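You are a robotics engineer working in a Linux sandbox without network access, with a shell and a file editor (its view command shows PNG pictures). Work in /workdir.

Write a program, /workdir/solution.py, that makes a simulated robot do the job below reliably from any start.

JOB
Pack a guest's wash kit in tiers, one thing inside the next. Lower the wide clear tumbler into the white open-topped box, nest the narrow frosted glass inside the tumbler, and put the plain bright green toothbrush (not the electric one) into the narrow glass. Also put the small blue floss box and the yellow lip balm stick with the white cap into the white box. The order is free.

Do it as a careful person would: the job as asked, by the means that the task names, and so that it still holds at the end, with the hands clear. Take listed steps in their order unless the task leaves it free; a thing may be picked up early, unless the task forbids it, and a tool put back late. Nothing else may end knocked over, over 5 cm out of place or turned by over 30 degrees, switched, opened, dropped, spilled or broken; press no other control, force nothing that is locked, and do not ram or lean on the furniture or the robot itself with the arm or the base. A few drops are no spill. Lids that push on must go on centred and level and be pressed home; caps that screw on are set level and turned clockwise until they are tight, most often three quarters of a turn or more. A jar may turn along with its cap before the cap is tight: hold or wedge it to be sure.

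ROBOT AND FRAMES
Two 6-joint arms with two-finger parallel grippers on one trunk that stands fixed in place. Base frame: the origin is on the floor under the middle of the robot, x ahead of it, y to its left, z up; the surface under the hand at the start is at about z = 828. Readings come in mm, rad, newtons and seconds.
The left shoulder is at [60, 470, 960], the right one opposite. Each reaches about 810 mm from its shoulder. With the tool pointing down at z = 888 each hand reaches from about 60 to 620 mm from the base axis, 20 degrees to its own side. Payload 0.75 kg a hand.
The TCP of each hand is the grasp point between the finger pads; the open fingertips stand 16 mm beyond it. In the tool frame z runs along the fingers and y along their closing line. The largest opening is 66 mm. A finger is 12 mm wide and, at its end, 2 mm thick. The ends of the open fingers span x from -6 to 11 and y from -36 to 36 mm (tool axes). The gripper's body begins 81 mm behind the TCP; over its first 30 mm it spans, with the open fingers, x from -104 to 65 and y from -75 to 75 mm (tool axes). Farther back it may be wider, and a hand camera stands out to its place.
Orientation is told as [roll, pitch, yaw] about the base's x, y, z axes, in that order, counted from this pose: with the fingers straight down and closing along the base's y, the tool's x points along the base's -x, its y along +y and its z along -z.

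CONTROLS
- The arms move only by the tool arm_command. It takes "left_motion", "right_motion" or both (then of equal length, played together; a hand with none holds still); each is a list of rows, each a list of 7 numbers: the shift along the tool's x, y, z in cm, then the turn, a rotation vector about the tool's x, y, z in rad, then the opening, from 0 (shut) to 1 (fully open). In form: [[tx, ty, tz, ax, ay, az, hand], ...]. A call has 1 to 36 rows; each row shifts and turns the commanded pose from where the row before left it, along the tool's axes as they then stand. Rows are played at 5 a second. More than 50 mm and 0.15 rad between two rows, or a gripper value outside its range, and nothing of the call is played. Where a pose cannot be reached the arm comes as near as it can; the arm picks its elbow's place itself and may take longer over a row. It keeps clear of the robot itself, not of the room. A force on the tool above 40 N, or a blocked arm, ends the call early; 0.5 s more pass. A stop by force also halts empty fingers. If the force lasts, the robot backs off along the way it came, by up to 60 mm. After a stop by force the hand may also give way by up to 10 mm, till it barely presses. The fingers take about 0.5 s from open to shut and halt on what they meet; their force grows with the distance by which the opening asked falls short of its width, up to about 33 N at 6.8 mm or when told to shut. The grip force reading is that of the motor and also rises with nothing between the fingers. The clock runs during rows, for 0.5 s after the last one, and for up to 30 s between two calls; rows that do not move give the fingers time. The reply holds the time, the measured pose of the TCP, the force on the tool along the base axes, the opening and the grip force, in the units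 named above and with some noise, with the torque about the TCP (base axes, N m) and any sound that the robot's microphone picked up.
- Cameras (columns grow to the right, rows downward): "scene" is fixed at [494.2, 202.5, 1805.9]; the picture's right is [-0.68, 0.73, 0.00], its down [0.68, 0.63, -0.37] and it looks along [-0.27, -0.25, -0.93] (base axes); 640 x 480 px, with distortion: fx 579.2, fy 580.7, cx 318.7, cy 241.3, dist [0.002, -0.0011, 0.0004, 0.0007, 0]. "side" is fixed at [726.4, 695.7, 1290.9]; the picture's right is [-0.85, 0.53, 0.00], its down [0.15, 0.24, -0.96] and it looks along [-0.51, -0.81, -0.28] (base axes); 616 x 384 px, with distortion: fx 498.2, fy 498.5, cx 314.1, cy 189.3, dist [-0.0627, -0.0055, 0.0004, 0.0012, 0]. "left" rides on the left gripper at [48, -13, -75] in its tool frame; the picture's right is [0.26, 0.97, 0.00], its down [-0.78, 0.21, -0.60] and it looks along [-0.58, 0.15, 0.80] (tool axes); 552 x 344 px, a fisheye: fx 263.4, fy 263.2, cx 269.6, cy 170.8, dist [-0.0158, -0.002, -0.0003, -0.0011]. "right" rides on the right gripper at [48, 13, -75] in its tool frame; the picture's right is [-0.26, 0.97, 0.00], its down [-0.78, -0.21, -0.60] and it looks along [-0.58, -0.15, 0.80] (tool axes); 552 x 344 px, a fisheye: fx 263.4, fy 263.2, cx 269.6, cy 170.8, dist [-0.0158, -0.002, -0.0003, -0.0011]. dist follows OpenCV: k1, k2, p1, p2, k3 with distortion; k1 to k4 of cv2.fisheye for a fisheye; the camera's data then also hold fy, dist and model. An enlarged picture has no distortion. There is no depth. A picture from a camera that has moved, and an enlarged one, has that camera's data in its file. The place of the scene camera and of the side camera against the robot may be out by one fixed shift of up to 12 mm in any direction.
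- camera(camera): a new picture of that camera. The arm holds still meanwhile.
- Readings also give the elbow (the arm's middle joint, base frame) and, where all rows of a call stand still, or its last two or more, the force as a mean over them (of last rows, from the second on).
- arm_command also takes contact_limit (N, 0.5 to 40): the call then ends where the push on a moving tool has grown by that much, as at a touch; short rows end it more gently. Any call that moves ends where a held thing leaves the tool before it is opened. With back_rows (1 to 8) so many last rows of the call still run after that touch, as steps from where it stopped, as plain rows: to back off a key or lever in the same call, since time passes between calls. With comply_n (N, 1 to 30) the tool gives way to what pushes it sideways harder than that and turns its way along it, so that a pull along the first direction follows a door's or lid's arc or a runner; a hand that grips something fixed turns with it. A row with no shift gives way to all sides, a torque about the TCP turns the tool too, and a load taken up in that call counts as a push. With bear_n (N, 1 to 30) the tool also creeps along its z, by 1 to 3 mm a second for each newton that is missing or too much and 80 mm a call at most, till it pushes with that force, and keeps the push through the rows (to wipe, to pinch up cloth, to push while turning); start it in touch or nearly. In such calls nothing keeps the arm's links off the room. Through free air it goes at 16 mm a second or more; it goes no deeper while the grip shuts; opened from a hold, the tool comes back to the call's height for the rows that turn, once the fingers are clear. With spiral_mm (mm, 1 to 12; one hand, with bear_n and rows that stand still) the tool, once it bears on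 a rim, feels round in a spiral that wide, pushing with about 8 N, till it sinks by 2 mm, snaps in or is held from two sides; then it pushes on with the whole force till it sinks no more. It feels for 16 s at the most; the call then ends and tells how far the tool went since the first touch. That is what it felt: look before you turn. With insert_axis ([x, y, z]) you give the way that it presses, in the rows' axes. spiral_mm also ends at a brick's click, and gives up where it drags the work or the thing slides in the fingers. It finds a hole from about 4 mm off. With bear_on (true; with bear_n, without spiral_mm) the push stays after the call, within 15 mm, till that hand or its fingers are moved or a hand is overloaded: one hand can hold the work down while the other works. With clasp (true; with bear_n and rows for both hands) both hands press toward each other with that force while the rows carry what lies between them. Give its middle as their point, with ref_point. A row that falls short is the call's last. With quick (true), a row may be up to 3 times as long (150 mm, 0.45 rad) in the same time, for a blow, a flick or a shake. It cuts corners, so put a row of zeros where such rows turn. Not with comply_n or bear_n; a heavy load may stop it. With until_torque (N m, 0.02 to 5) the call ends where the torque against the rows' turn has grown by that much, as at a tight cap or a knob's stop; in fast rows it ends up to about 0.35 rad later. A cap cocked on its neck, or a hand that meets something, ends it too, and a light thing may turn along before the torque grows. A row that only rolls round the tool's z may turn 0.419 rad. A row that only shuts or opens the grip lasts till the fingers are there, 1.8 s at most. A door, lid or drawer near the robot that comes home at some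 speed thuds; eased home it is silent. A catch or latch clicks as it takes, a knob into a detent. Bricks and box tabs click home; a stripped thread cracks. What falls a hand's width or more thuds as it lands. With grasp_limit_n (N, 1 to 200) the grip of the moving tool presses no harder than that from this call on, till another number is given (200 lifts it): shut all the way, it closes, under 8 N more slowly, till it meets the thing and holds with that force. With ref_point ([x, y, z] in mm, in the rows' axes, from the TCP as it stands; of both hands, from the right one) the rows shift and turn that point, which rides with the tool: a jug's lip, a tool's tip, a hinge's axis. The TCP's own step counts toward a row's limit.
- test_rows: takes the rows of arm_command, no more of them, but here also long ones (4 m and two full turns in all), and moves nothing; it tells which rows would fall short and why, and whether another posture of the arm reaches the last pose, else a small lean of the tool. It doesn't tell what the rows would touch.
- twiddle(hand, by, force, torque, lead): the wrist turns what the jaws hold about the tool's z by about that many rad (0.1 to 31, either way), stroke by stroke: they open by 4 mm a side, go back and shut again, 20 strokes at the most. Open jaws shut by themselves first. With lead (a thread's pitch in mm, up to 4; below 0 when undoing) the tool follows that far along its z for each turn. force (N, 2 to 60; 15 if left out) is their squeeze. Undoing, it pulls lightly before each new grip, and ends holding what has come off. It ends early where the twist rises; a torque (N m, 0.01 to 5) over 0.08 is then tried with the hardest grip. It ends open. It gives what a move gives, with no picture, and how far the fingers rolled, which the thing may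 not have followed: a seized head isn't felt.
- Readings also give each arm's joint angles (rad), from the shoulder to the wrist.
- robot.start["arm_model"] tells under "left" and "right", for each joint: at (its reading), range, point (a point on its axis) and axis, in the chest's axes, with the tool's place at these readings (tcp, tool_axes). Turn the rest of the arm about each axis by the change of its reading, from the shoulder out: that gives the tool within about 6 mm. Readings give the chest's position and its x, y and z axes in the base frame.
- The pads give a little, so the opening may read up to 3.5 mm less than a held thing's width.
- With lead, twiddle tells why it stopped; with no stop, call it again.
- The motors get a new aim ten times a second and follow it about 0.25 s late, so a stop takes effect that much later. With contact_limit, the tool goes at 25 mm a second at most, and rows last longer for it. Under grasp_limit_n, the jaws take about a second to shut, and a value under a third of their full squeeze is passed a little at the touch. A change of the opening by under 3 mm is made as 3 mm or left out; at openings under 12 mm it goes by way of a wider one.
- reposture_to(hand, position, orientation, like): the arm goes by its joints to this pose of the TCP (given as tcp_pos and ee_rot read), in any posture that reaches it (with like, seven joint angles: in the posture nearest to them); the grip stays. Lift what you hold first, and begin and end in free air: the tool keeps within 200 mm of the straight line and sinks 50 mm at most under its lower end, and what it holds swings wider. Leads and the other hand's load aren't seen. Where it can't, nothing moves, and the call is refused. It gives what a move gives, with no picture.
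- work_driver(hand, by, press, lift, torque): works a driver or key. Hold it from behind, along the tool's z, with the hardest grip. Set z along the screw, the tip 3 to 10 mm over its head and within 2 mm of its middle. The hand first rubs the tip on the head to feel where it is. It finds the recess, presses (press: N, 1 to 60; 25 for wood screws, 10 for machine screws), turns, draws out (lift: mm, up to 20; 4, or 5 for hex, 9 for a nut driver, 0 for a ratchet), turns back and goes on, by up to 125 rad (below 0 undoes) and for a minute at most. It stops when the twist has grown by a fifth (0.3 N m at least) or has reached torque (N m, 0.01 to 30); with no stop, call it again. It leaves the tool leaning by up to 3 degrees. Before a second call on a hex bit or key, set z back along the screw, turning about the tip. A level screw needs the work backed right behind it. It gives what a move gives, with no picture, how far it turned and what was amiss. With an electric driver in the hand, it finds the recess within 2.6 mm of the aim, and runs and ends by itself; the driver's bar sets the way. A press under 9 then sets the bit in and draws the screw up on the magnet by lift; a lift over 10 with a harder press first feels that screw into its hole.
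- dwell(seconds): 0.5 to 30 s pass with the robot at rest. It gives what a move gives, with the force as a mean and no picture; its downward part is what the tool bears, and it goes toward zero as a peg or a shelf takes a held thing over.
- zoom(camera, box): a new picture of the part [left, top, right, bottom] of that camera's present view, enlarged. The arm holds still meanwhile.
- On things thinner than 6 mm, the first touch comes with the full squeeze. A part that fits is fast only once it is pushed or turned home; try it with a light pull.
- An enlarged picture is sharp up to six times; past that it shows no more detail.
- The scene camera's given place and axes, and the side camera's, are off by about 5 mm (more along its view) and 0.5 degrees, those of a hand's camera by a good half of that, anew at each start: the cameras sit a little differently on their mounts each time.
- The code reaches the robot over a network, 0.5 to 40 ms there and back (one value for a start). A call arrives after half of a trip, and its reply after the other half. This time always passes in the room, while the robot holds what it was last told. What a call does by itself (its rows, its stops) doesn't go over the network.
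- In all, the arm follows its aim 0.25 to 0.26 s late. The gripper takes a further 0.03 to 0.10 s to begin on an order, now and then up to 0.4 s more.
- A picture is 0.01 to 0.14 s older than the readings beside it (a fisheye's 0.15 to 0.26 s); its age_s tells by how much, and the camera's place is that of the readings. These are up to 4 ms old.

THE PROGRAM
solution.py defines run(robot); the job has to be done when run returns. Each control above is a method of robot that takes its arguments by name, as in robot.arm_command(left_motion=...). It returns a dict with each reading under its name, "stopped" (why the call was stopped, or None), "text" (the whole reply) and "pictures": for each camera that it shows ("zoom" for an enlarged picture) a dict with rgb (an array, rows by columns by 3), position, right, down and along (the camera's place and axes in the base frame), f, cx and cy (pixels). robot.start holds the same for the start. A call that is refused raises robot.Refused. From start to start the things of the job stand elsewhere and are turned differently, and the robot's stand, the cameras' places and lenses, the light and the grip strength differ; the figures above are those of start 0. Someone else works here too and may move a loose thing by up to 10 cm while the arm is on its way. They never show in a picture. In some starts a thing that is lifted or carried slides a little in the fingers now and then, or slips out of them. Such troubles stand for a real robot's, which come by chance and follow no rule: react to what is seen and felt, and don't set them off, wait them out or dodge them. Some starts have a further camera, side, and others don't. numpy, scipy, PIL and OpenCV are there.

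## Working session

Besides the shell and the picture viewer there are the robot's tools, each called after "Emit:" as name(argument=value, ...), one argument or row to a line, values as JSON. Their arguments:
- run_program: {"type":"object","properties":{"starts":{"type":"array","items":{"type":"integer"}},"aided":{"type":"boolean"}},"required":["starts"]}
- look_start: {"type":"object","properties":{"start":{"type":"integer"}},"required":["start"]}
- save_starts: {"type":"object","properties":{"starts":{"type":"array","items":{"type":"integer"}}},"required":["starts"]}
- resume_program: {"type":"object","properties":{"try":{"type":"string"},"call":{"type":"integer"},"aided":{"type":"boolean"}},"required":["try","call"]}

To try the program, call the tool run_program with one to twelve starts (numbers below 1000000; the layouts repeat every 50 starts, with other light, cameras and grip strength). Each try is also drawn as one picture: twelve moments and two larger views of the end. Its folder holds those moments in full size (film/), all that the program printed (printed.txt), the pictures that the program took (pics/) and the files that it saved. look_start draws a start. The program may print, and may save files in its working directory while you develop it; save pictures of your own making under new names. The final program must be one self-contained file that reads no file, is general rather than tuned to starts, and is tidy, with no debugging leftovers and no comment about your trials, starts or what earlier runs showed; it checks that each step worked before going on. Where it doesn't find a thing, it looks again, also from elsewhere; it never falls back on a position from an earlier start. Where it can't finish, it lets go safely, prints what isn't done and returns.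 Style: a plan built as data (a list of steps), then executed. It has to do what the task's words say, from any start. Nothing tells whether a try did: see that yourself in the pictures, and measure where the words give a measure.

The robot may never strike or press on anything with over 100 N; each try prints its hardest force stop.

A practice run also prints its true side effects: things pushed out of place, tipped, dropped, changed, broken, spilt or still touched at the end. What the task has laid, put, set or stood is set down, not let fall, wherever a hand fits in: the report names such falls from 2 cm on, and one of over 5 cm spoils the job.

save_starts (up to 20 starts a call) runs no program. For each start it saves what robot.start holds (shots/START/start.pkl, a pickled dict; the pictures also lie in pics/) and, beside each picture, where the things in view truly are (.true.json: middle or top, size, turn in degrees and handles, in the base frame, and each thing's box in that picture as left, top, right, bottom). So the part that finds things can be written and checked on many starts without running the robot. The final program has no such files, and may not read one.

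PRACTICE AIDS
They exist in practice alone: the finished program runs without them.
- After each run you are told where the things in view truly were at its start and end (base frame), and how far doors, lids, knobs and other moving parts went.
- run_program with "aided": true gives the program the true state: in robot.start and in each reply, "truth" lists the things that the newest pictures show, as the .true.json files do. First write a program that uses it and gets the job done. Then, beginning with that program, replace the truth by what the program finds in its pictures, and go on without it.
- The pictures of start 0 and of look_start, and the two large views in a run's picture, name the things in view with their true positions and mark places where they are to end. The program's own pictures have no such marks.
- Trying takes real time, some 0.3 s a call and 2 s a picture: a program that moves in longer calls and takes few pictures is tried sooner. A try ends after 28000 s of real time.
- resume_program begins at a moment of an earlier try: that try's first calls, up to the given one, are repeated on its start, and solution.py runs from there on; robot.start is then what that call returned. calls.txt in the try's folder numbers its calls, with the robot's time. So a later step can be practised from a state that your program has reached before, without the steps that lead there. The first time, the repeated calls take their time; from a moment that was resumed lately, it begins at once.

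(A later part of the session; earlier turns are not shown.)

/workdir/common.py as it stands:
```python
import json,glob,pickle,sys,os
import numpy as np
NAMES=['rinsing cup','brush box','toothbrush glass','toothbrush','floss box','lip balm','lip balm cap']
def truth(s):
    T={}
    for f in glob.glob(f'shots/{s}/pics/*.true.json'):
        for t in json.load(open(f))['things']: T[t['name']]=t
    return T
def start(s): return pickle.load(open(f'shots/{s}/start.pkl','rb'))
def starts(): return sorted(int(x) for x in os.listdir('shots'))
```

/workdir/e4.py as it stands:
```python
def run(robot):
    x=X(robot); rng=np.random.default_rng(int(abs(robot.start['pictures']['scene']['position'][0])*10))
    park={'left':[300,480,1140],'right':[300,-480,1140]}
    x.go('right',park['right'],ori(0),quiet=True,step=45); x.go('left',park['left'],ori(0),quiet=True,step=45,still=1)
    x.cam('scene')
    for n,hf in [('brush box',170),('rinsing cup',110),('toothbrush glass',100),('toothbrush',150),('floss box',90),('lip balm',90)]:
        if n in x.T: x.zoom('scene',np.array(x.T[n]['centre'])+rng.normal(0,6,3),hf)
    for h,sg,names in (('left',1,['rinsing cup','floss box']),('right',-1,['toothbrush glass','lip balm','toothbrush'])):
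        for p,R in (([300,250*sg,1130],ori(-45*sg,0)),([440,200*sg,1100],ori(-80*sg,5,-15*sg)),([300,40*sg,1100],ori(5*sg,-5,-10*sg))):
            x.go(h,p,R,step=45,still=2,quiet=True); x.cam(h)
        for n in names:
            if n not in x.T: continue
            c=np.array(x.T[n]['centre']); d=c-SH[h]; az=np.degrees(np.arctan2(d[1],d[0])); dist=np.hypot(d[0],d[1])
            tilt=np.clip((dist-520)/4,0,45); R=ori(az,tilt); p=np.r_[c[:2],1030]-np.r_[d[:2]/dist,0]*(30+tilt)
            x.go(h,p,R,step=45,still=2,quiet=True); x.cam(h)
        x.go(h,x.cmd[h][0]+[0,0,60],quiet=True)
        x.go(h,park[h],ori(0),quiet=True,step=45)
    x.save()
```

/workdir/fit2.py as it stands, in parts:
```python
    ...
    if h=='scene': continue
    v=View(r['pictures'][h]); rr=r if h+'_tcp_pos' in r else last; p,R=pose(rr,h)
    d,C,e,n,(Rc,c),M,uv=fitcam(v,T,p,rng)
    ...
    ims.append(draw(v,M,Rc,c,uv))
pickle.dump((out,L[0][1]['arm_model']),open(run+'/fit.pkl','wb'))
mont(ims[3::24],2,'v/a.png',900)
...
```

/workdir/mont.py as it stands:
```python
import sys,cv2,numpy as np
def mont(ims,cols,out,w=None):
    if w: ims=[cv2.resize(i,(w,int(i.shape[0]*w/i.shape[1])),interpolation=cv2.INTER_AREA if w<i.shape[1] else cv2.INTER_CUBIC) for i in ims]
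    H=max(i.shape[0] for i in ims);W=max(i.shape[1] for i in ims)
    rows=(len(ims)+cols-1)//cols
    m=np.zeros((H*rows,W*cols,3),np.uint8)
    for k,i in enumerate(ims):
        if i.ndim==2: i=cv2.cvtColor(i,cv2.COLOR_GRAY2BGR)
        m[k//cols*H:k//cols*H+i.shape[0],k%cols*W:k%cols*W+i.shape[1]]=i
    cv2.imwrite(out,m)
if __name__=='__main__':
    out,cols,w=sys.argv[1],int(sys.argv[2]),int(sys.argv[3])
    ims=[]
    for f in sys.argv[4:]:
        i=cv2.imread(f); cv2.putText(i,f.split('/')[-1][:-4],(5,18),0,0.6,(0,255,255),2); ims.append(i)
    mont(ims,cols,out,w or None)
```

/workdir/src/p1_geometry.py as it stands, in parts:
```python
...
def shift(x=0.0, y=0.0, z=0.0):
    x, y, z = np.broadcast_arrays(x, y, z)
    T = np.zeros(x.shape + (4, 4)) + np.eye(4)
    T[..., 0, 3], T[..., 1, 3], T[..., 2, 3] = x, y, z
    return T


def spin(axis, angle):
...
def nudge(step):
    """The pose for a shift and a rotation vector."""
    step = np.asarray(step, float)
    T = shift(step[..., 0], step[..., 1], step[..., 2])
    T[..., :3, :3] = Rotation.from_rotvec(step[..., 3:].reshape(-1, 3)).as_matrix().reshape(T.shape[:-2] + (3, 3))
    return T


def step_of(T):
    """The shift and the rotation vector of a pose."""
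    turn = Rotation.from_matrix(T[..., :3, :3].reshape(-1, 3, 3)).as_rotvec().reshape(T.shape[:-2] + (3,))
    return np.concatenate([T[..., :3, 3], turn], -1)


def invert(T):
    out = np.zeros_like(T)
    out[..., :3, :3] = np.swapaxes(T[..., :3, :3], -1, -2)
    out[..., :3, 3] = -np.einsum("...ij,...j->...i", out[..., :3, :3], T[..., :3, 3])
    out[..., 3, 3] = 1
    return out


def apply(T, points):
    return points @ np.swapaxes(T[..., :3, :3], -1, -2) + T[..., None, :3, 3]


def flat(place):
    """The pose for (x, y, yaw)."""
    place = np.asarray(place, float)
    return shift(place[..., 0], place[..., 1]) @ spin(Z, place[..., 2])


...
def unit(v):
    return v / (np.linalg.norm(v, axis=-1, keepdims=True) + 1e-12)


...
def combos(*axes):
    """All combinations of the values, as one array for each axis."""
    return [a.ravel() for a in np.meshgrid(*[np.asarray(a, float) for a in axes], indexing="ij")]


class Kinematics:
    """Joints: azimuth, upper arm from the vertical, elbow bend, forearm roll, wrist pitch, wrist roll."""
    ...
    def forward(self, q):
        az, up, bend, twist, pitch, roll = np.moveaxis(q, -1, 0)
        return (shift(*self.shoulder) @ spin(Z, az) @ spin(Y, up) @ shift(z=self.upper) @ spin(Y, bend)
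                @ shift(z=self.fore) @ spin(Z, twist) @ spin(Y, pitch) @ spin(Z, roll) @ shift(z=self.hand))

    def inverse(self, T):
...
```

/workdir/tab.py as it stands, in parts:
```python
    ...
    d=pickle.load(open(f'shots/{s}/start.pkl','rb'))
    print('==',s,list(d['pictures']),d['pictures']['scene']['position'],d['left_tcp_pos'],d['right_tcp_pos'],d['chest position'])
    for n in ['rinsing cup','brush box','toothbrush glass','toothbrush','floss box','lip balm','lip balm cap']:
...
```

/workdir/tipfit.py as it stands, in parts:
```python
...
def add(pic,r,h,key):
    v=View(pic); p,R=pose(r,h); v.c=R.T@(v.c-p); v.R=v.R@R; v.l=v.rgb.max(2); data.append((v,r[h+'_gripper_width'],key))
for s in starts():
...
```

View /workdir/v/a.png

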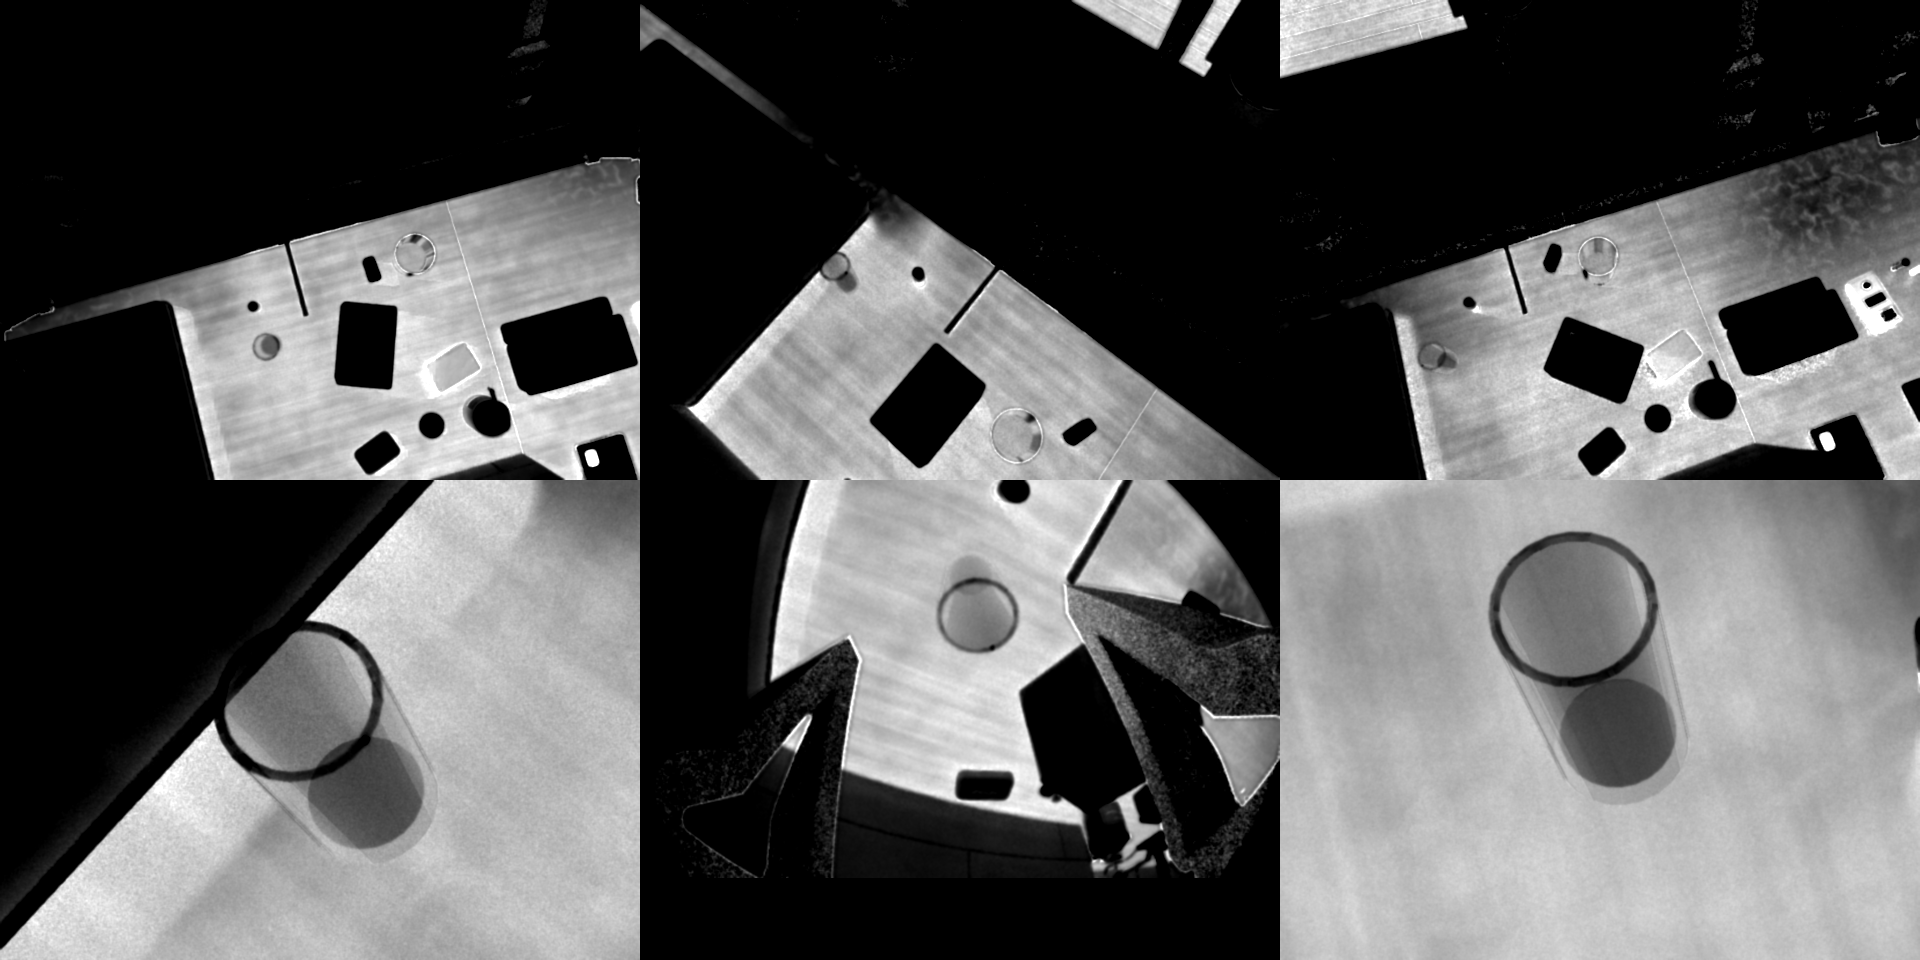

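```bash
cd /workdir; cat > src/p2_things.py <<'E'


# ---------------------------------------------------------------- the things and their outlines

WHITE, BLUE, GREEN, YELLOW, BLACK, LIP, FROST, DARK_RING, PALE_RING = range(9)
FINGERTIP = 15.3


def strokes(point, tangent, out, cue, limit=-1.0, rounding=0.0):
    """Outline samples. Each shows where the silhouette's normal lies within `limit` (a cosine) of `out`."""
    rows = np.zeros((len(point), 12))
    rows[:, 0:3], rows[:, 3:6], rows[:, 6:9] = point, unit(np.array(tangent, float)), unit(np.array(out, float))
    rows[:, 9:] = limit, rounding, cue
    return rows


def spaced(a, b, step):
    count = max(1, int(round(np.linalg.norm(np.subtract(b, a)) / step)))
    return np.add(a, np.multiply.outer((np.arange(count) + 0.5) / count, np.subtract(b, a)))


def circle(radius, step):
    angle = spaced(0, 2 * np.pi, step / radius)
    return np.stack([np.cos(angle), np.sin(angle), 0 * angle], 1)


def ring(radius, z, cue, step, facing=0):
    """A circle that always shows, or the edge of a cylinder's end that faces up (1) or down (-1)."""
    out = circle(radius, step)
    return strokes(out * radius + [0, 0, z], np.cross([0, 0, 1], out), out + [0, 0, facing], cue, 0.707 if facing else -1)


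def flanks(radius, low, high, cue, step):
    axis = spaced([0, 0, low], [0, 0, high], step)
    return np.vstack([strokes(axis, [0, 0, 1], [side, 0.01 * side, 0], cue, rounding=radius) for side in (-1, 1)])


def cuboid(half_x, half_y, low, high):
    return np.stack(np.meshgrid([-half_x, half_x], [-half_y, half_y], [low, high], indexing="ij"), -1)


def block(corners, cue, step, rounding=0.0):
    """The edges of a solid with 2 x 2 x 2 corners."""
    middle, rows = corners.mean((0, 1, 2)), []
    for axis, i, j in itertools.product(range(3), (0, 1), (0, 1)):
        c = np.moveaxis(corners, axis, 0)
        a, b = c[:, i, j]
        normals = [unit(np.cross(b - a, other - a)) for other in (c[0, 1 - i, j], c[0, i, 1 - j])]
        first, second = [n * np.sign(n @ (a - middle)) for n in normals]
        rows.append(strokes(spaced(a, b, step), b - a, first + second, cue, first @ unit(first + second), rounding))
    return np.vstack(rows)


def box_outline():
    c = cuboid(71.0, 46.0, 0.0, 125.0)[:, :, 1].reshape(4, 3)[[0, 1, 3, 2, 0]]
    lip = [strokes(spaced(a, b, 12), b - a, -(a + b) * [1, 1, 0], LIP) for a, b in zip(c, c[1:])]
    return np.vstack([block(cuboid(72.5, 47.5, 2.5, 122.5), WHITE, 8, 2.5)] + lip)


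def brush_outline():
    bristles = block(cuboid(6.0, 3.0, 162.0, 186.0) + [7.5, 0, 0], GREEN, 4)
    return np.vstack([flanks(5, 2, 158, GREEN, 8), ring(5, 0, GREEN, 4, -1), ring(5, 188, GREEN, 4, 1),
                      bristles[bristles[:, X] > 6]])


def finger_outline(opening):
    rows = []
    for side in (-1, 1):
        corners = np.array([[[(x + back * dx, side * (opening / 2 + y + back * dy), FINGERTIP - back) for back in (0, 36)]
                             for y, dy in ((-0.08, 0.093), (1.63, 0.434))] for x, dx in ((-1.4, -0.347), (8.4, 0.199))])
        edges = block(corners, BLACK, 1.5)
        rows.append(edges[edges[:, Z] > FINGERTIP - 30])
    return np.vstack(rows)


@dataclass(frozen=True)
class Kind:
    """A thing in its own frame: the origin is in the middle of its foot and z runs up it."""
    title: str
    half: tuple          # half its length and width
    height: float
    outline: np.ndarray
    rests: tuple         # (pose on a surface, period of its yaw, colour at its middle or None) for each way it may rest
    grain: float         # how finely it is searched for

    @property
    def round(self):
        return self.half[0] == self.half[1]

    @property
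    def middle(self):
        return shift(z=self.height / 2)

    @property
    def radius(self):
        return float(np.linalg.norm([*self.half, self.height / 2]))


def lying(height, thickness, roll=0.0):
    return shift(-height / 2, 0, thickness / 2) @ spin(Y, np.pi / 2) @ spin(Z, roll)


UPRIGHT = np.eye(4)
KINDS = {
    "box": Kind("white box", (75, 50), 125, box_outline(), ((UPRIGHT, np.pi, None),), 12),
    "tumbler": Kind("tumbler", (40, 40), 92, ring(38.5, 91.5, DARK_RING, 4), ((UPRIGHT, 0, None),), 3),
    "glass": Kind("narrow glass", (25, 25), 105, np.vstack([ring(23.7, 105, PALE_RING, 3.5), ring(19.5, 6, FROST, 7)]),
                  ((UPRIGHT, 0, None),), 2.5),
    "floss": Kind("floss box", (22.5, 9), 50, block(cuboid(21.7, 8.2, 0.8, 49.2), BLUE, 4, 0.8),
                  ((UPRIGHT, np.pi, BLUE), (lying(50, 18, np.pi / 2), np.pi, BLUE), (lying(50, 45), np.pi, BLUE)), 4),
    "balm": Kind("lip balm", (9, 9), 66,
                 np.vstack([ring(8.6, 65.7, WHITE, 2.5, 1), flanks(9, 41, 64, WHITE, 4), ring(9, 40, WHITE, 3, -1),
                            flanks(8.5, 2, 34, YELLOW, 7), ring(8.5, 0, YELLOW, 5, -1)]),
                 ((UPRIGHT, 0, None), (lying(66, 17.5), 2 * np.pi, YELLOW)), 3.5),
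    "brush": Kind("toothbrush", (5, 5), 188, brush_outline(),
                  tuple((lying(188, 10, roll), 2 * np.pi, GREEN) for roll in (np.pi / 2, -np.pi / 2)), 4),
}
BOX_INSIDE = np.array([71.0, 46.0])
FLOORS = {"box": 5.0, "tumbler": 12.0, "glass": 6.0}
HOLDERS = {"tumbler": "box", "floss": "box", "balm": "box", "glass": "tumbler", "brush": "glass"}
E
cat > src/p3_vision.py <<'E'


# ---------------------------------------------------------------- pictures

def lookup(image, u, v):
    count, width = u.size, 1024
    padded = [np.resize(np.asarray(a, np.float32).ravel(), (count // width + 1, width)) for a in (u, v)]
    values = cv2.remap(image, *padded, cv2.INTER_LINEAR, borderMode=cv2.BORDER_REPLICATE)
    return values.reshape((-1,) + image.shape[2:])[:count].reshape(u.shape + image.shape[2:])


@dataclass
class Trace:
    """The outline samples that face the camera, for one or many poses of a thing."""
    owner: np.ndarray    # the pose that each belongs to
    point: np.ndarray    # in the thing's frame
    normal: np.ndarray
    cue: np.ndarray
    grain: np.ndarray    # mm for one step across the outline
    pixel: np.ndarray
    across: np.ndarray   # pixels for one such step
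    clear: np.ndarray    # in the picture and not hidden


class View:
    """One picture, its lens, and how much each pixel looks like each cue."""

    def __init__(self, camera, picture):
        self.camera, self.lens = camera, picture
        left, _, right = np.linalg.svd(np.array([picture["right"], picture["down"], picture["along"]], float).T)
        self.read = shift(*picture["position"])
        self.read[:3, :3] = left @ right
        self.rgb = cv2.GaussianBlur(np.asarray(picture["rgb"], np.float32), (0, 0), 0.7)
        self.height, self.width = self.rgb.shape[:2]
        r, g, b = np.moveaxis(self.rgb, 2, 0)
        top = self.rgb.max(2)
        warmth = (r - b) / (r + b + 12)
        hue = (g - b) / np.maximum(r - b, 8)
        shade = np.log(top + 15)
        colours = [np.minimum((0.27 - np.abs(warmth)) / 0.15, (top - 70) / 40) - np.abs(2 * g - r - b) / (top + 12),
                   (b - np.maximum(r, g)) / (b + 15) / 0.25, (g - np.maximum(r, b)) / (g + 15) / 0.2,
                   np.minimum((hue - 0.55) / 0.15, (warmth - 0.2) / 0.15), (60 - top) / 25]
        self.cues = np.vstack([np.clip(c, 0, 1) for c in colours] + [shade / 0.12, -warmth / 0.04, -shade / 0.3, -warmth / 0.05])
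        self.black = cv2.morphologyEx(((top < 40) & (b < r + 12)).astype(np.float32), cv2.MORPH_OPEN, np.ones((7, 7)))
        self.wood = ((warmth > 0.14) & (hue > 0.22) & (hue < 0.62) & (top > 45)).astype(np.float32)

    def project(self, points):
        """Pixels of points in the camera's frame."""
        x, y, z = np.moveaxis(points, -1, 0)
        k = self.lens.get("dist")
        if self.lens.get("model") == "fisheye":
            r = np.hypot(x, y) + 1e-6
            angle = np.arctan2(r, z)
            a = np.minimum(angle * angle, 2.5)
            scale = angle * (1 + a * (k[0] + a * (k[1] + a * (k[2] + a * k[3])))) / r
            x, y = x * scale, y * scale
        else:
            x, y = x / np.maximum(z, 1), y / np.maximum(z, 1)
            if k is not None:
                a = np.minimum(x * x + y * y, 1.0)
                scale = 1 + a * (k[0] + a * (k[1] + a * k[4]))
                x, y = (x * scale + 2 * k[2] * x * y + k[3] * (a + 2 * x * x),
                        y * scale + 2 * k[3] * x * y + k[2] * (a + 2 * y * y))
        return np.stack([self.lens["cx"] + self.lens["f"] * x, self.lens["cy"] + self.lens.get("fy", self.lens["f"]) * y], -1)

    def shows(self, pixel, border=3):
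        return ((pixel > border) & (pixel < np.array([self.width, self.height]) - 1 - border)).all(-1)

    def cue_at(self, cue, pixel):
        return lookup(self.cues, pixel[..., 0], np.clip(pixel[..., 1], 0, self.height - 1) + cue * self.height)

    def trace(self, outline, poses, box=None):
        """Outline of a thing at these poses in the camera's frame; `box` is the pose of a box that may hide it."""
        outline, poses = outline.astype(np.float32), poses.astype(np.float32)
        eyes = invert(poses)[:, :3, 3]
        point, tangent, out = outline[:, 0:3], outline[:, 3:6], outline[:, 6:9]
        lever = np.cross(out, tangent)
        facing = (lever * point).sum(1) - eyes @ lever.T
        along = (tangent * point).sum(1) - eyes @ tangent.T
        aside = (point ** 2).sum(1) - 2 * eyes @ point.T + (eyes ** 2).sum(1)[:, None] - along ** 2
        owner, i = np.nonzero(np.abs(facing) > outline[:, 9] * np.sqrt(np.maximum(aside, 0)))
        ray = point[i] - eyes[owner]
        normal = unit(np.cross(tangent[i], ray)) * np.sign(facing[owner, i])[:, None]
        point, cue = point[i] + normal * outline[i, 10:11], outline[i, 11].astype(int)
        grain = np.maximum(0.7, np.linalg.norm(ray, axis=1) / np.float32(self.lens["f"]))
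        turn = poses[owner, :3, :3]
        seen = np.einsum("nij,nj->ni", turn, point) + poses[owner, :3, 3]
        pixel = self.project(seen)
        across = self.project(seen + np.einsum("nij,nj->ni", turn, normal) * grain[:, None]) - pixel
        clear = self.shows(pixel) & ((lookup(self.black, *(pixel - 1.5 * across).T) < 0.1) | (cue == BLACK))
        if box is not None:
            clear &= ~behind_walls(invert(box), seen)
        return Trace(owner, point, normal, cue, grain, pixel, across, clear)

    def match(self, outline, poses, slack, box=None):
        """The share of the outline that the picture bears out at each pose, to within `slack` steps."""
        shares = []
        for part in np.array_split(poses, len(poses) * len(outline) // 200000 + 1):
            t = self.trace(outline, part, box)
            outer, inner, middle, beyond, outside = (self.cue_at(t.cue, t.pixel + t.across * (slack * s))
                                                     for s in (-1, -0.4, 0, 0.4, 1))
            core = np.maximum(inner, middle)
            contrast = np.where(t.cue >= DARK_RING, np.maximum(core, beyond) - np.maximum(outer, outside),
                                np.maximum(core, outer) - outside)
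            votes = np.where(t.clear, np.clip(contrast, 0, 1), 0.15)
            shares.append(np.bincount(t.owner, votes, len(part)) / (np.bincount(t.owner, minlength=len(part)) + 1))
        return np.concatenate(shares)

    def edges(self, t, reach):
        """How many steps outward of each traced sample its edge lies, and whether one was found."""
        steps = np.arange(-reach - 3, reach + 3.1, 0.5)
        pixels = t.pixel[:, None] + t.across[:, None] * steps[:, None]
        cue, rgb = self.cue_at(t.cue[:, None], pixels), lookup(self.rgb, pixels[..., 0], pixels[..., 1])
        ridge = (cue[:, 4:-8] + cue[:, 5:-7] + cue[:, 6:-6] + cue[:, 7:-5] + cue[:, 8:-4]) / 5
        ridge = ridge - np.maximum(cue[:, :-12], cue[:, 12:])
        step = np.clip(np.maximum(cue[:, 2:-10], cue[:, 4:-8]) - cue[:, 10:-2], 0, 1)
        slope = np.linalg.norm(rgb[:, 7:-5] - rgb[:, 5:-7], axis=2)
        is_ring = t.cue[:, None] >= DARK_RING
        strength = np.where(is_ring, ridge, step)
        response = np.where(is_ring, ridge, slope * (step > 0.3))
        rows, best = np.arange(len(cue)), response.argmax(1)
        peak = np.clip(best, 1, response.shape[1] - 2)
        before, at, after = (np.where(is_ring, ridge, slope)[rows, peak + k] for k in (-1, 0, 1))
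        offset = steps[6:-6][peak] + np.clip(0.25 * (before - after) / np.minimum(before - 2 * at + after, -1e-6), -0.3, 0.3)
        return offset, t.clear & (best == peak) & (strength[rows, peak] > 0.3)


def behind_walls(to_box, points):
    """Which of these points, given in a camera's frame, the box's walls hide from it."""
    eye, ray = to_box[:3, 3], points @ to_box[:3, :3].T
    hidden = np.zeros(len(points), bool)
    for axis, side in itertools.product((X, Y), (-1, 1)):
        share = (side * (BOX_INSIDE[axis] + 2) - eye[axis]) / (ray[:, axis] + 1e-9)
        hit = eye + share[:, None] * ray
        hidden |= ((share > 0) & (share < 1) & (np.abs(hit[:, 1 - axis]) < BOX_INSIDE[1 - axis] + 5)
                   & (hit[:, Z] < KINDS["box"].height + 3))
    return hidden


def scan(view, eye, kind, low, high, level, box=None):
    """Likely poses of a thing that rests at this level between two corners, as (share matched, pose), best first."""
    to_camera, found = invert(eye), []
    spots = np.stack(combos(*[np.arange(a, b + 0.1, kind.grain) for a, b in zip(low, high)], [level]), 1)
    for rest, period, colour in kind.rests:
        pixel = view.project(apply(to_camera, spots + (rest @ kind.middle)[:3, 3]))
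        keep = view.shows(pixel, -20) if colour is None else view.shows(pixel) & (view.cue_at(colour, pixel) > 0.5)
        if not keep.any():
            continue
        turn = kind.grain / kind.radius * 1.3
        yaws = spaced(0, period, turn)
        index, yaw = combos(np.flatnonzero(keep), yaws)
        places = np.column_stack([spots[index.astype(int), :2], yaw])
        grain = max(0.7, np.linalg.norm(spots[keep].mean(0) - eye[:3, 3]) / view.lens["f"])

        def shares(at, slack, outline):
            return view.match(outline, to_camera @ shift(z=level) @ flat(at) @ rest, max(2.5, slack / grain), box)

        coarse = shares(places, kind.grain, kind.outline[::3])
        for _ in range(4):
            if coarse.max() < 0.2:
                break
            place = places[coarse.argmax()]
            coarse[np.linalg.norm(places[:, :2] - place[:2], axis=1) < 4 * kind.grain] = 0
            for scale in (1, 0.4):
                steps = np.linspace(-scale, scale, 5)
                near = place + np.stack(combos(steps * kind.grain, steps * kind.grain, steps * turn if period else [0]), 1)
                fine = shares(near, kind.grain * scale / 2, kind.outline)
                place = near[fine > fine.max() - 0.02].mean(0)
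            found.append((fine.max(), shift(z=level) @ flat(place) @ rest))
    return sorted(found, key=lambda item: -item[0])
E
cat > dev.py <<'E'
import glob,pickle,time,sys,os,json
_src=''.join(open(f).read() for f in sorted(glob.glob('/workdir/src/p*.py')))
exec(compile(_src,'/workdir/build/all.py','exec'))
os.makedirs('/workdir/build',exist_ok=True); open('/workdir/build/all.py','w').write(_src)
from mont import mont
np.set_printoptions(linewidth=200,suppress=True,precision=2)
TN={'box':'brush box','tumbler':'rinsing cup','glass':'toothbrush glass','floss':'floss box','balm':'lip balm','brush':'toothbrush'}
def true_pose(T,n):
    t=T[TN[n]]; c=t['centre']
    if n=='brush': return shift(c[0],c[1]+4.5,828)@spin(Z,np.pi)@KINDS[n].rests[0][0]
    return shift(c[0],c[1],828)@spin(Z,t['yaw']*DEG)
E
cat > t3.py <<'E'
from dev import *
import common
for s in range(12):
    L=pickle.load(open(f'runs/007_start{s}/log.pkl','rb')); T={t['name']:t for t in L[0][1]['truth']}
    v=View('scene',[r for k,r in L if k=='cam'][0]['pictures']['scene']); out=[]
    for n,k in KINDS.items():
        t0=time.time(); c=scan(v,v.read,k,(180,-420),(780,420),828); tp=true_pose(T,n)@k.middle
        d=[np.linalg.norm((p@k.middle-tp)[:3,3]) for _,p in c]; good=[i for i in range(len(c)) if d[i]<35]; bad=[c[i][0] for i in range(len(c)) if d[i]>=35]
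        out.append(f"{n} {good[0] if good else -1} {c[good[0]][0] if good else 0:.2f}/{max(bad+[0]):.2f} {time.time()-t0:.1f}s")
        if n=='brush': out.append(str((c[0][1][:3,2]@tp[:3,2]).round(0))+str((c[0][1][:3,0]@tp[:3,0]).round(0)))
    print(s,' | '.join(out))
E
python3 t3.py
```

```text
0 box 0 0.97/0.38 2.3s | tumbler 0 0.97/0.22 0.9s | glass 0 0.93/0.35 1.2s | floss 0 0.95/0.00 0.1s | balm 0 0.77/0.71 0.5s | brush 0 0.93/0.63 0.6s | 1.01.0
1 box 0 0.97/0.52 2.4s | tumbler 0 0.86/0.00 0.8s | glass 0 0.94/0.29 1.2s | floss 0 0.92/0.00 0.1s | balm 0 0.81/0.72 0.6s | brush 0 0.93/0.65 0.5s | 1.01.0
2 box 0 0.89/0.29 2.0s | tumbler 0 0.76/0.21 0.9s | glass 0 0.74/0.50 1.3s | floss 0 0.93/0.24 0.2s | balm 0 0.72/0.47 0.7s | brush 0 0.89/0.63 0.6s | 1.01.0
3 box 0 0.98/0.50 2.5s | tumbler 0 0.78/0.25 0.9s | glass 0 0.81/0.41 1.4s | floss 0 0.98/0.26 0.2s | balm 1 0.69/0.77 0.9s | brush 0 0.95/0.66 0.6s | 1.01.0
4 box 0 0.99/0.46 2.4s | tumbler 0 0.91/0.26 0.8s | glass 0 0.71/0.49 1.4s | floss 0 0.98/0.00 0.2s | balm 1 0.74/0.78 0.8s | brush 0 0.95/0.62 0.8s | 1.01.0
5 box 0 0.96/0.48 2.1s | tumbler 0 0.94/0.25 0.7s | glass 0 0.91/0.51 1.0s | floss 0 0.80/0.00 0.1s | balm 0 0.73/0.67 0.5s | brush 0 0.96/0.59 0.7s | 1.01.0
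6 box 0 0.96/0.41 2.3s | tumbler 0 0.83/0.21 0.5s | glass 0 0.80/0.39 1.1s | floss 0 0.98/0.00 0.2s | balm 0 0.67/0.65 0.9s | brush 0 0.93/0.59 0.6s | 1.01.0
7 box 0 0.93/0.47 2.3s | tumbler 0 0.96/0.29 0.8s | glass 0 0.88/0.41 1.4s | floss 0 0.97/0.00 0.1s | balm 0 0.67/0.63 0.9s | brush 0 0.87/0.65 0.5s | 1.01.0
8 box 0 0.95/0.47 2.2s | tumbler 0 0.94/0.23 0.7s | glass 0 0.92/0.34 1.2s | floss 0 0.97/0.00 0.1s | balm 0 0.77/0.51 0.4s | brush 0 0.97/0.62 0.5s | 1.01.0
9 box 0 0.97/0.42 2.5s | tumbler 0 0.91/0.21 0.7s | glass 0 0.76/0.48 1.2s | floss 0 0.94/0.26 0.2s | balm 0 0.87/0.52 0.8s | brush 0 0.97/0.67 0.4s | 1.01.0
10 box 0 0.99/0.53 2.4s | tumbler 0 0.98/0.28 0.7s | glass 0 0.90/0.41 1.0s | floss 0 0.73/0.45 0.1s | balm 0 0.79/0.75 0.8s | brush 0 0.94/0.60 0.5s | 1.01.0
11 box 0 0.98/0.54 1.8s | tumbler 0 0.81/0.23 0.6s | glass 0 0.85/0.37 0.8s | floss 0 0.98/0.16 0.1s | balm 1 0.74/0.76 0.4s | brush 0 0.93/0.62 0.5s | 1.01.0
```

```bash
cd /workdir; cat > src/p4_belief.py <<'E'


# ---------------------------------------------------------------- where everything truly is

def reading(reply, hand):
    T = shift(*reply[hand + "_tcp_pos"])
    T[:3, :3] = Rotation.from_euler("xyz", reply[hand + "_ee_rot"]).as_matrix()
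    return T @ spin(Y, np.pi)


def spread(mm, degrees):
    return np.concatenate([np.broadcast_to(mm, 3), np.broadcast_to(degrees, 3) * DEG])


@dataclass
class Anchor:
    """A thing lies at pivot @ (its error) @ rest, in the frame of the hand that holds it or of the base."""
    hand: str
    pivot: np.ndarray
    rest: np.ndarray


@dataclass
class Sighting:
    clear: float     # share of the outline that is not hidden
    support: float   # share of that which the picture bears out
    count: int

    @property
    def seen(self):
        return self.clear > 0.25 and self.support > 0.55 and self.count >= 14

    @property
    def absent(self):
        return self.clear > 0.55 and self.support < 0.4


class Belief:
    """One Gaussian over the errors of the cameras, the arms' readings and the things' poses."""

    def __init__(self, start):
        keys = (["scene", "shake"] + [(hand, part) for hand in HANDS for part in ("joints", "base", "mount")]
                + list(KINDS) + [(name, "warp") for name in KINDS])
        self.slot = {key: slice(6 * i, 6 * i + 6) for i, key in enumerate(keys)}
        self.mean, self.cov = np.zeros(6 * len(keys)), np.zeros((6 * len(keys),) * 2)
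        self.anchors, self.opening, self.read, self.mount = {}, {}, {}, {}
        self.random = np.random.default_rng(0)
        self.arms = {hand: Kinematics(start["arm_model"][hand], np.array(start["chest position"])) for hand in HANDS}
        self.note(start)
        self.reset("scene", spread((7, 7, 10), 0.5))
        for hand in HANDS:
            self.reset((hand, "joints"), np.array([1.0, 0.8, 0.8, 2.8, 2.2, 3.2]) * DEG)
            self.reset((hand, "base"), spread(5, 0.4))
            self.reset((hand, "mount"), spread(3.5, 0.3))

    def note(self, reply):
        for hand in HANDS:
            self.read[hand], self.opening[hand] = reading(reply, hand), reply[hand + "_gripper_width"]

    def reset(self, key, sigma):
        part = self.slot[key]
        self.mean[part] = self.cov[part] = self.cov[:, part] = 0
        self.loosen(key, sigma)

    def loosen(self, key, sigma):
        self.cov[self.slot[key], self.slot[key]] += np.diag(np.square(sigma))

    def tool(self, hand, read=None, x=None):
        """The true pose of a hand that reads so."""
        x, arm = self.mean if x is None else x, self.arms[hand]
        joints = arm.inverse(self.read[hand] if read is None else read) + x[..., self.slot[hand, "joints"]]
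        return self.base(hand, x) @ arm.forward(joints)

    def base(self, hand, x):
        shoulder = self.arms[hand].shoulder
        return shift(*shoulder) @ nudge(x[..., self.slot[hand, "base"]]) @ shift(*-shoulder)

    def joints(self, hand, pose):
        """What the joints read when the hand is truly at this pose."""
        return self.arms[hand].inverse(invert(self.base(hand, self.mean)) @ pose) - self.mean[self.slot[hand, "joints"]]

    def eye(self, view, x=None):
        x = self.mean if x is None else x
        if view.camera == "scene":
            T = view.read @ nudge(x[..., self.slot["scene"]])
        else:
            mount = self.mount[view.camera]
            T = self.tool(view.camera, view.read @ invert(mount), x) @ mount @ nudge(x[..., self.slot[view.camera, "mount"]])
        return T @ nudge(x[..., self.slot["shake"]])

    def pose(self, name, x=None):
        x, anchor = self.mean if x is None else x, self.anchors[name]
        T = anchor.pivot @ nudge(x[..., self.slot[name]]) @ anchor.rest
        return self.tool(anchor.hand, x=x) @ T if anchor.hand else T

    def put(self, name, pose, sigma):
        pivot = shift(*(pose @ KINDS[name].middle)[:3, 3])
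        self.anchors[name] = Anchor(None, pivot, invert(pivot) @ pose)
        self.reset(name, sigma)

    def hold(self, name, hand, grip, sigma):
        self.anchors[name] = Anchor(hand, np.eye(4), grip)
        self.reset(name, sigma)

    def take(self, camera, picture):
        """Make a view of a new picture."""
        view = View(camera, picture)
        self.reset("shake", spread(0.01, 0.005) if camera == "scene" else spread(0.5, 0.12))
        if camera != "scene":
            self.mount.setdefault(camera, invert(self.read[camera]) @ view.read)
            self.read[camera] = view.read @ invert(self.mount[camera])
        return view

    def walls(self, view, name):
        """The box's pose in the camera's frame, where it may hide this thing."""
        if name in HOLDERS and "box" in self.anchors:
            return invert(self.eye(view)) @ self.pose("box")
        return None

    def relative(self, view, names, x):
        to_camera = invert(self.eye(view, x))
        return [to_camera @ (self.tool(view.camera, x=x) if name == "fingers" else
                             self.pose(name, x) @ nudge(x[..., self.slot[name, "warp"]])) for name in names]

    def linearise(self, view, names, root, z):
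        """Each thing's pose before the camera, and how it moves with the whitened errors z."""
        x = self.mean + root @ z + 1e-3 * np.vstack([np.zeros(len(root)), root.T])
        return [(T[0], step_of(invert(T[0]) @ T[1:]).T / 1e-3) for T in self.relative(view, names, x)]

    def hunt(self, view, names, outlines, root):
        """Search the errors that move the outlines most, for the best coarse match."""
        z = np.zeros(root.shape[1])
        parts = self.linearise(view, names, root, z)
        traces = [view.trace(outline, T[None]) for outline, (T, _) in zip(outlines, parts)]
        moves = np.vstack([(leverage(t) @ H)[view.shows(t.pixel, -40)] for t, (_, H) in zip(traces, parts)] + [z])
        _, sizes, ways = np.linalg.svd(moves / np.sqrt(len(moves)), full_matrices=False)
        if sizes[0] < 1.0:
            return z
        ways = ways[:7][sizes[:7] > 0.25]
        centre, cov, slack = np.zeros(len(ways)), np.eye(len(ways)) * 1.5, min(8.0, sizes[0])
        walls = [self.walls(view, name) for name in names]
        for _ in range(2 + int(np.log2(sizes[0]))):
            tries = self.random.multivariate_normal(centre, cov, 1200)
            score = -0.5 * (tries ** 2).sum(1)
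            for outline, (T, H), t, box in zip(outlines, parts, traces, walls):
                weight = np.clip(0.7 * t.clear.sum(), 30, 80)
                score += weight * view.match(outline[::2], T @ nudge(tries @ ways @ H.T), max(2.5, slack), box)
            best = tries[np.argsort(-score)[:30]]
            centre, cov, slack = best[:6].mean(0), np.atleast_2d(np.cov(best.T)) * 1.3, slack * 0.65
        return centre @ ways

    def fit(self, view, names, hunt=True):
        """Fit these things' outlines to a view and learn from those that it bears out."""
        outlines = [finger_outline(self.opening[view.camera]) if name == "fingers" else KINDS[name].outline for name in names]
        for name in set(names) & set(KINDS):
            self.reset((name, "warp"), spread(0.35, 0.15))
        values, vectors = np.linalg.eigh(self.cov)
        root = (vectors * np.sqrt(np.abs(values)))[:, values > 1e-11]
        z = self.hunt(view, names, outlines, root) if hunt else np.zeros(root.shape[1])
        walls, sightings = [self.walls(view, name) for name in names], {}
        for stage, reach in enumerate((4, 3, 2, 2, 2)):
            rows, offsets = [], []
            for name, outline, box, (T, H) in zip(names, outlines, walls, self.linearise(view, names, root, z)):
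                t = view.trace(outline, T[None], box)
                offset, found = view.edges(t, reach)
                main = ~np.isin(t.cue, (LIP, FROST))
                count = int((found & main & (np.abs(offset) < 1.2)).sum())
                clear = (t.clear & main).sum()
                sightings[name] = Sighting(clear / max(main.sum(), 1), count / max(clear, 1), count)
                found &= stage < 4 or sightings[name].seen
                rows.append((leverage(t) @ H * np.where(main, 1.0, 0.5)[:, None])[found])
                offsets.append((offset * np.where(main, 1.0, 0.5))[found])
            J, offset, change = np.vstack(rows), np.concatenate(offsets), np.zeros(len(z))
            for _ in range(4):
                weight = 1 / (1 + ((offset - J @ change) / (0.3 * reach)) ** 2) / 0.8 ** 2
                information = np.eye(len(z)) + J.T @ (J * weight[:, None])
                change = np.linalg.solve(information, J.T @ (weight * offset) - z)
            z = z + change
        if z @ z > 45:
            return {name: Sighting(s.clear, 0.0, 0) for name, s in sightings.items()}
        self.mean = self.mean + root @ z
        self.cov = root @ np.linalg.solve(information, root.T)
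        return sightings


def leverage(t):
    """Steps across the outline for each small shift and turn of the thing."""
    return np.hstack([t.normal, np.cross(t.point, t.normal)]) / t.grain[:, None]
E
cat >> dev.py <<'E'
def sketch(b,v,names,k=2,fingers=False):
    im=cv2.resize(np.ascontiguousarray(v.lens['rgb'][...,::-1]),None,fx=k,fy=k,interpolation=cv2.INTER_CUBIC)
    for n,T in zip(names,b.relative(v,names,b.mean)):
        t=v.trace(finger_outline(b.opening[v.camera]) if n=='fingers' else KINDS[n].outline,T[None],b.walls(v,n)); o,f=v.edges(t,2)
        for p,c,ff,oo in zip(t.pixel,t.clear,f,o):
            if abs(p).max()<5000: cv2.circle(im,tuple(int(a) for a in np.round((p+.5)*k-.5)),1,(0,255,255) if ff and abs(oo)<1.2 else (0,0,255) if c else (255,128,0),-1)
    return im
def fmt(S): return ' '.join(f"{n[:3]}:{s.clear:.1f}/{s.support:.2f}{'' if s.seen else '!' if s.absent else '?'}" for n,s in S.items())
E
cat > t4.py <<'E'
from dev import *
stats={}
for s in map(int,sys.argv[1:]):
    L=pickle.load(open(f'runs/007_start{s}/log.pkl','rb')); T={t['name']:t for t in L[0][1]['truth']}
    b=Belief(L[0][1]); ims=[]; verbose=len(sys.argv)<4
    for h in HANDS:
        v=b.take(h,L[0][1]['pictures'][h]); S=b.fit(v,['fingers']); 
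        if verbose: print(h,fmt(S),b.mean[b.slot[h,'mount']])
    Z_=[r for k,r in L if k=='zoom']; line=''
    def resid(v,names):
        for n,Tt in zip(names,b.relative(v,names,b.mean)):
            t=v.trace(KINDS[n].outline,Tt[None],b.walls(v,n)); o,f=v.edges(t,2)
            for c in set(t.cue):
                for tag,m in (('top',t.point[:,2]>KINDS[n].height-4),('mid',(t.point[:,2]<=KINDS[n].height-4)&(t.point[:,2]>3)),('foot',t.point[:,2]<=3)):
                    stats.setdefault((n,c,tag,v.camera=='scene'),[]).extend((o*t.grain)[f&(t.cue==c)&m])
    for n,r in zip(['box','tumbler','glass','brush','floss','balm'],Z_):
        v=b.take('scene',r['pictures']['zoom']); c=(true_pose(T,n)@KINDS[n].middle)[:2,3]; t0=time.time()
        F=scan(v,b.eye(v),KINDS[n],c-30,c+30,828,b.walls(v,n)); b.put(n,F[0][1],spread((30,30,0),(0,0,0 if KINDS[n].round and n!='brush' else 15)))
        S=b.fit(v,[n],False); line+=f' {F[0][0]:.2f} '+fmt(S); ims.append(sketch(b,v,[n],1)); resid(v,[n])
    print(s,line); k=0
    for tag,r in L:
        if tag=='go': b.note(r)
        if tag=='cam' and 'scene' not in r['pictures']:
            h=list(r['pictures'])[0]; v=b.take(h,r['pictures'][h]); t0=time.time(); before=[(invert(b.eye(v))@b.pose(n))[:3,3] for n in KINDS]
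            S=b.fit(v,list(KINDS)); d=np.median([np.linalg.norm((invert(b.eye(v))@b.pose(n))[:3,3]-p) for n,p in zip(KINDS,before)])
            if verbose or sum(x.seen for x in S.values())<2 or any(x.absent for x in S.values()): print('  ',k,h[0],fmt(S),f'{time.time()-t0:.1f}s jump {d:.1f}')
            ims.append(sketch(b,v,list(KINDS))); k+=1; resid(v,[n for n in S if S[n].seen])
    A=np.array([(b.pose(n)@KINDS[n].middle)[:2,3] for n in KINDS]); B=np.array([(true_pose(T,n)@KINDS[n].middle)[:2,3] for n in KINDS])
    a=(A-A.mean(0))@[1,1j]; c=(B-B.mean(0))@[1,1j]; g=(c*a.conj()).sum()/(abs(a)**2).sum()
    print('   err',abs(a*g/abs(g)-c).round(1),'scale %.4f'%abs(g),'shift',(A-B).mean(0),'joints',[np.round(b.mean[b.slot[h,'joints']]/DEG,1) for h in HANDS])
    mont(ims[:6],3,'v/a.png',640); mont(ims[6:],3,'v/b.png',660)
for k in sorted(stats):
    if len(stats[k])>30 and not verbose: print(k[0],k[1],k[2],'scene' if k[3] else 'hand',len(stats[k]),np.round(np.median(stats[k]),2),end='; ')
E
python3 t4.py 3
```

```text
left fin:1.0/1.00 [-2.92  0.02  1.84 -0.   -0.   -0.  ]
right fin:1.0/1.00 [-0.85 -0.4  11.62 -0.   -0.   -0.  ]
3  0.96 box:1.0/1.00 0.98 tum:1.0/1.00 0.82 gla:1.0/0.79 0.81 bru:1.0/0.73 0.71 flo:1.0/0.57 0.76 bal:1.0/0.77
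   0 l box:1.0/0.94 tum:1.0/0.92 gla:0.8/0.26! flo:1.0/0.52? bal:0.0/0.00? bru:0.1/0.50? 1.0s jump 28.8
   1 l box:0.8/0.96 tum:1.0/0.75 gla:1.0/0.16! flo:1.0/0.69 bal:1.0/0.77 bru:0.6/0.32! 0.5s jump 2.9
   2 l box:1.0/0.93 tum:0.5/0.96 gla:0.0/0.00? flo:1.0/0.96 bal:1.0/0.85 bru:0.8/0.72 0.5s jump 1.0
   3 l box:1.0/0.81 tum:1.0/0.98 gla:0.6/0.12! flo:0.6/0.47? bal:0.0/0.00? bru:0.1/0.33? 0.1s jump 0.9
   4 l box:1.0/0.84 tum:0.7/1.00 gla:1.0/0.35! flo:1.0/0.93 bal:0.0/0.00? bru:0.5/0.83 0.1s jump 0.9
   5 r box:1.0/0.98 tum:0.0/0.00? gla:1.0/0.51? flo:0.4/0.95 bal:1.0/0.92 bru:0.8/0.86 1.0s jump 24.1
   6 r box:1.0/0.97 tum:1.0/0.60 gla:1.0/1.00 flo:1.0/0.83 bal:1.0/0.69 bru:1.0/0.58 0.5s jump 7.6
   7 r box:0.8/0.87 tum:0.9/0.78 gla:1.0/0.40! flo:0.8/0.77 bal:0.6/0.59 bru:1.0/0.82 0.5s jump 1.9
   8 r box:0.6/0.91 tum:0.0/0.00? gla:1.0/1.00 flo:0.3/0.67? bal:0.6/0.63 bru:0.6/0.76 0.1s jump 2.0
   9 r box:1.0/0.78 tum:0.4/0.71 gla:1.0/0.77 flo:0.0/0.00? bal:1.0/0.90 bru:0.8/0.62 0.1s jump 0.8
   10 r box:1.0/0.89 tum:0.8/0.64 gla:0.5/0.65 flo:1.0/0.89 bal:1.0/0.88 bru:1.0/0.77 0.1s jump 0.6
   err [0.2 0.1 0.3 0.2 0.4 0.2] scale 0.9999 shift [-8.61  2.45] joints [array([-1.1,  0. ,  0.3,  3.4,  0.8,  4.1]), array([ 0.3,  0.3, -1. , -0.5,  3.4, -0.5])]
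```

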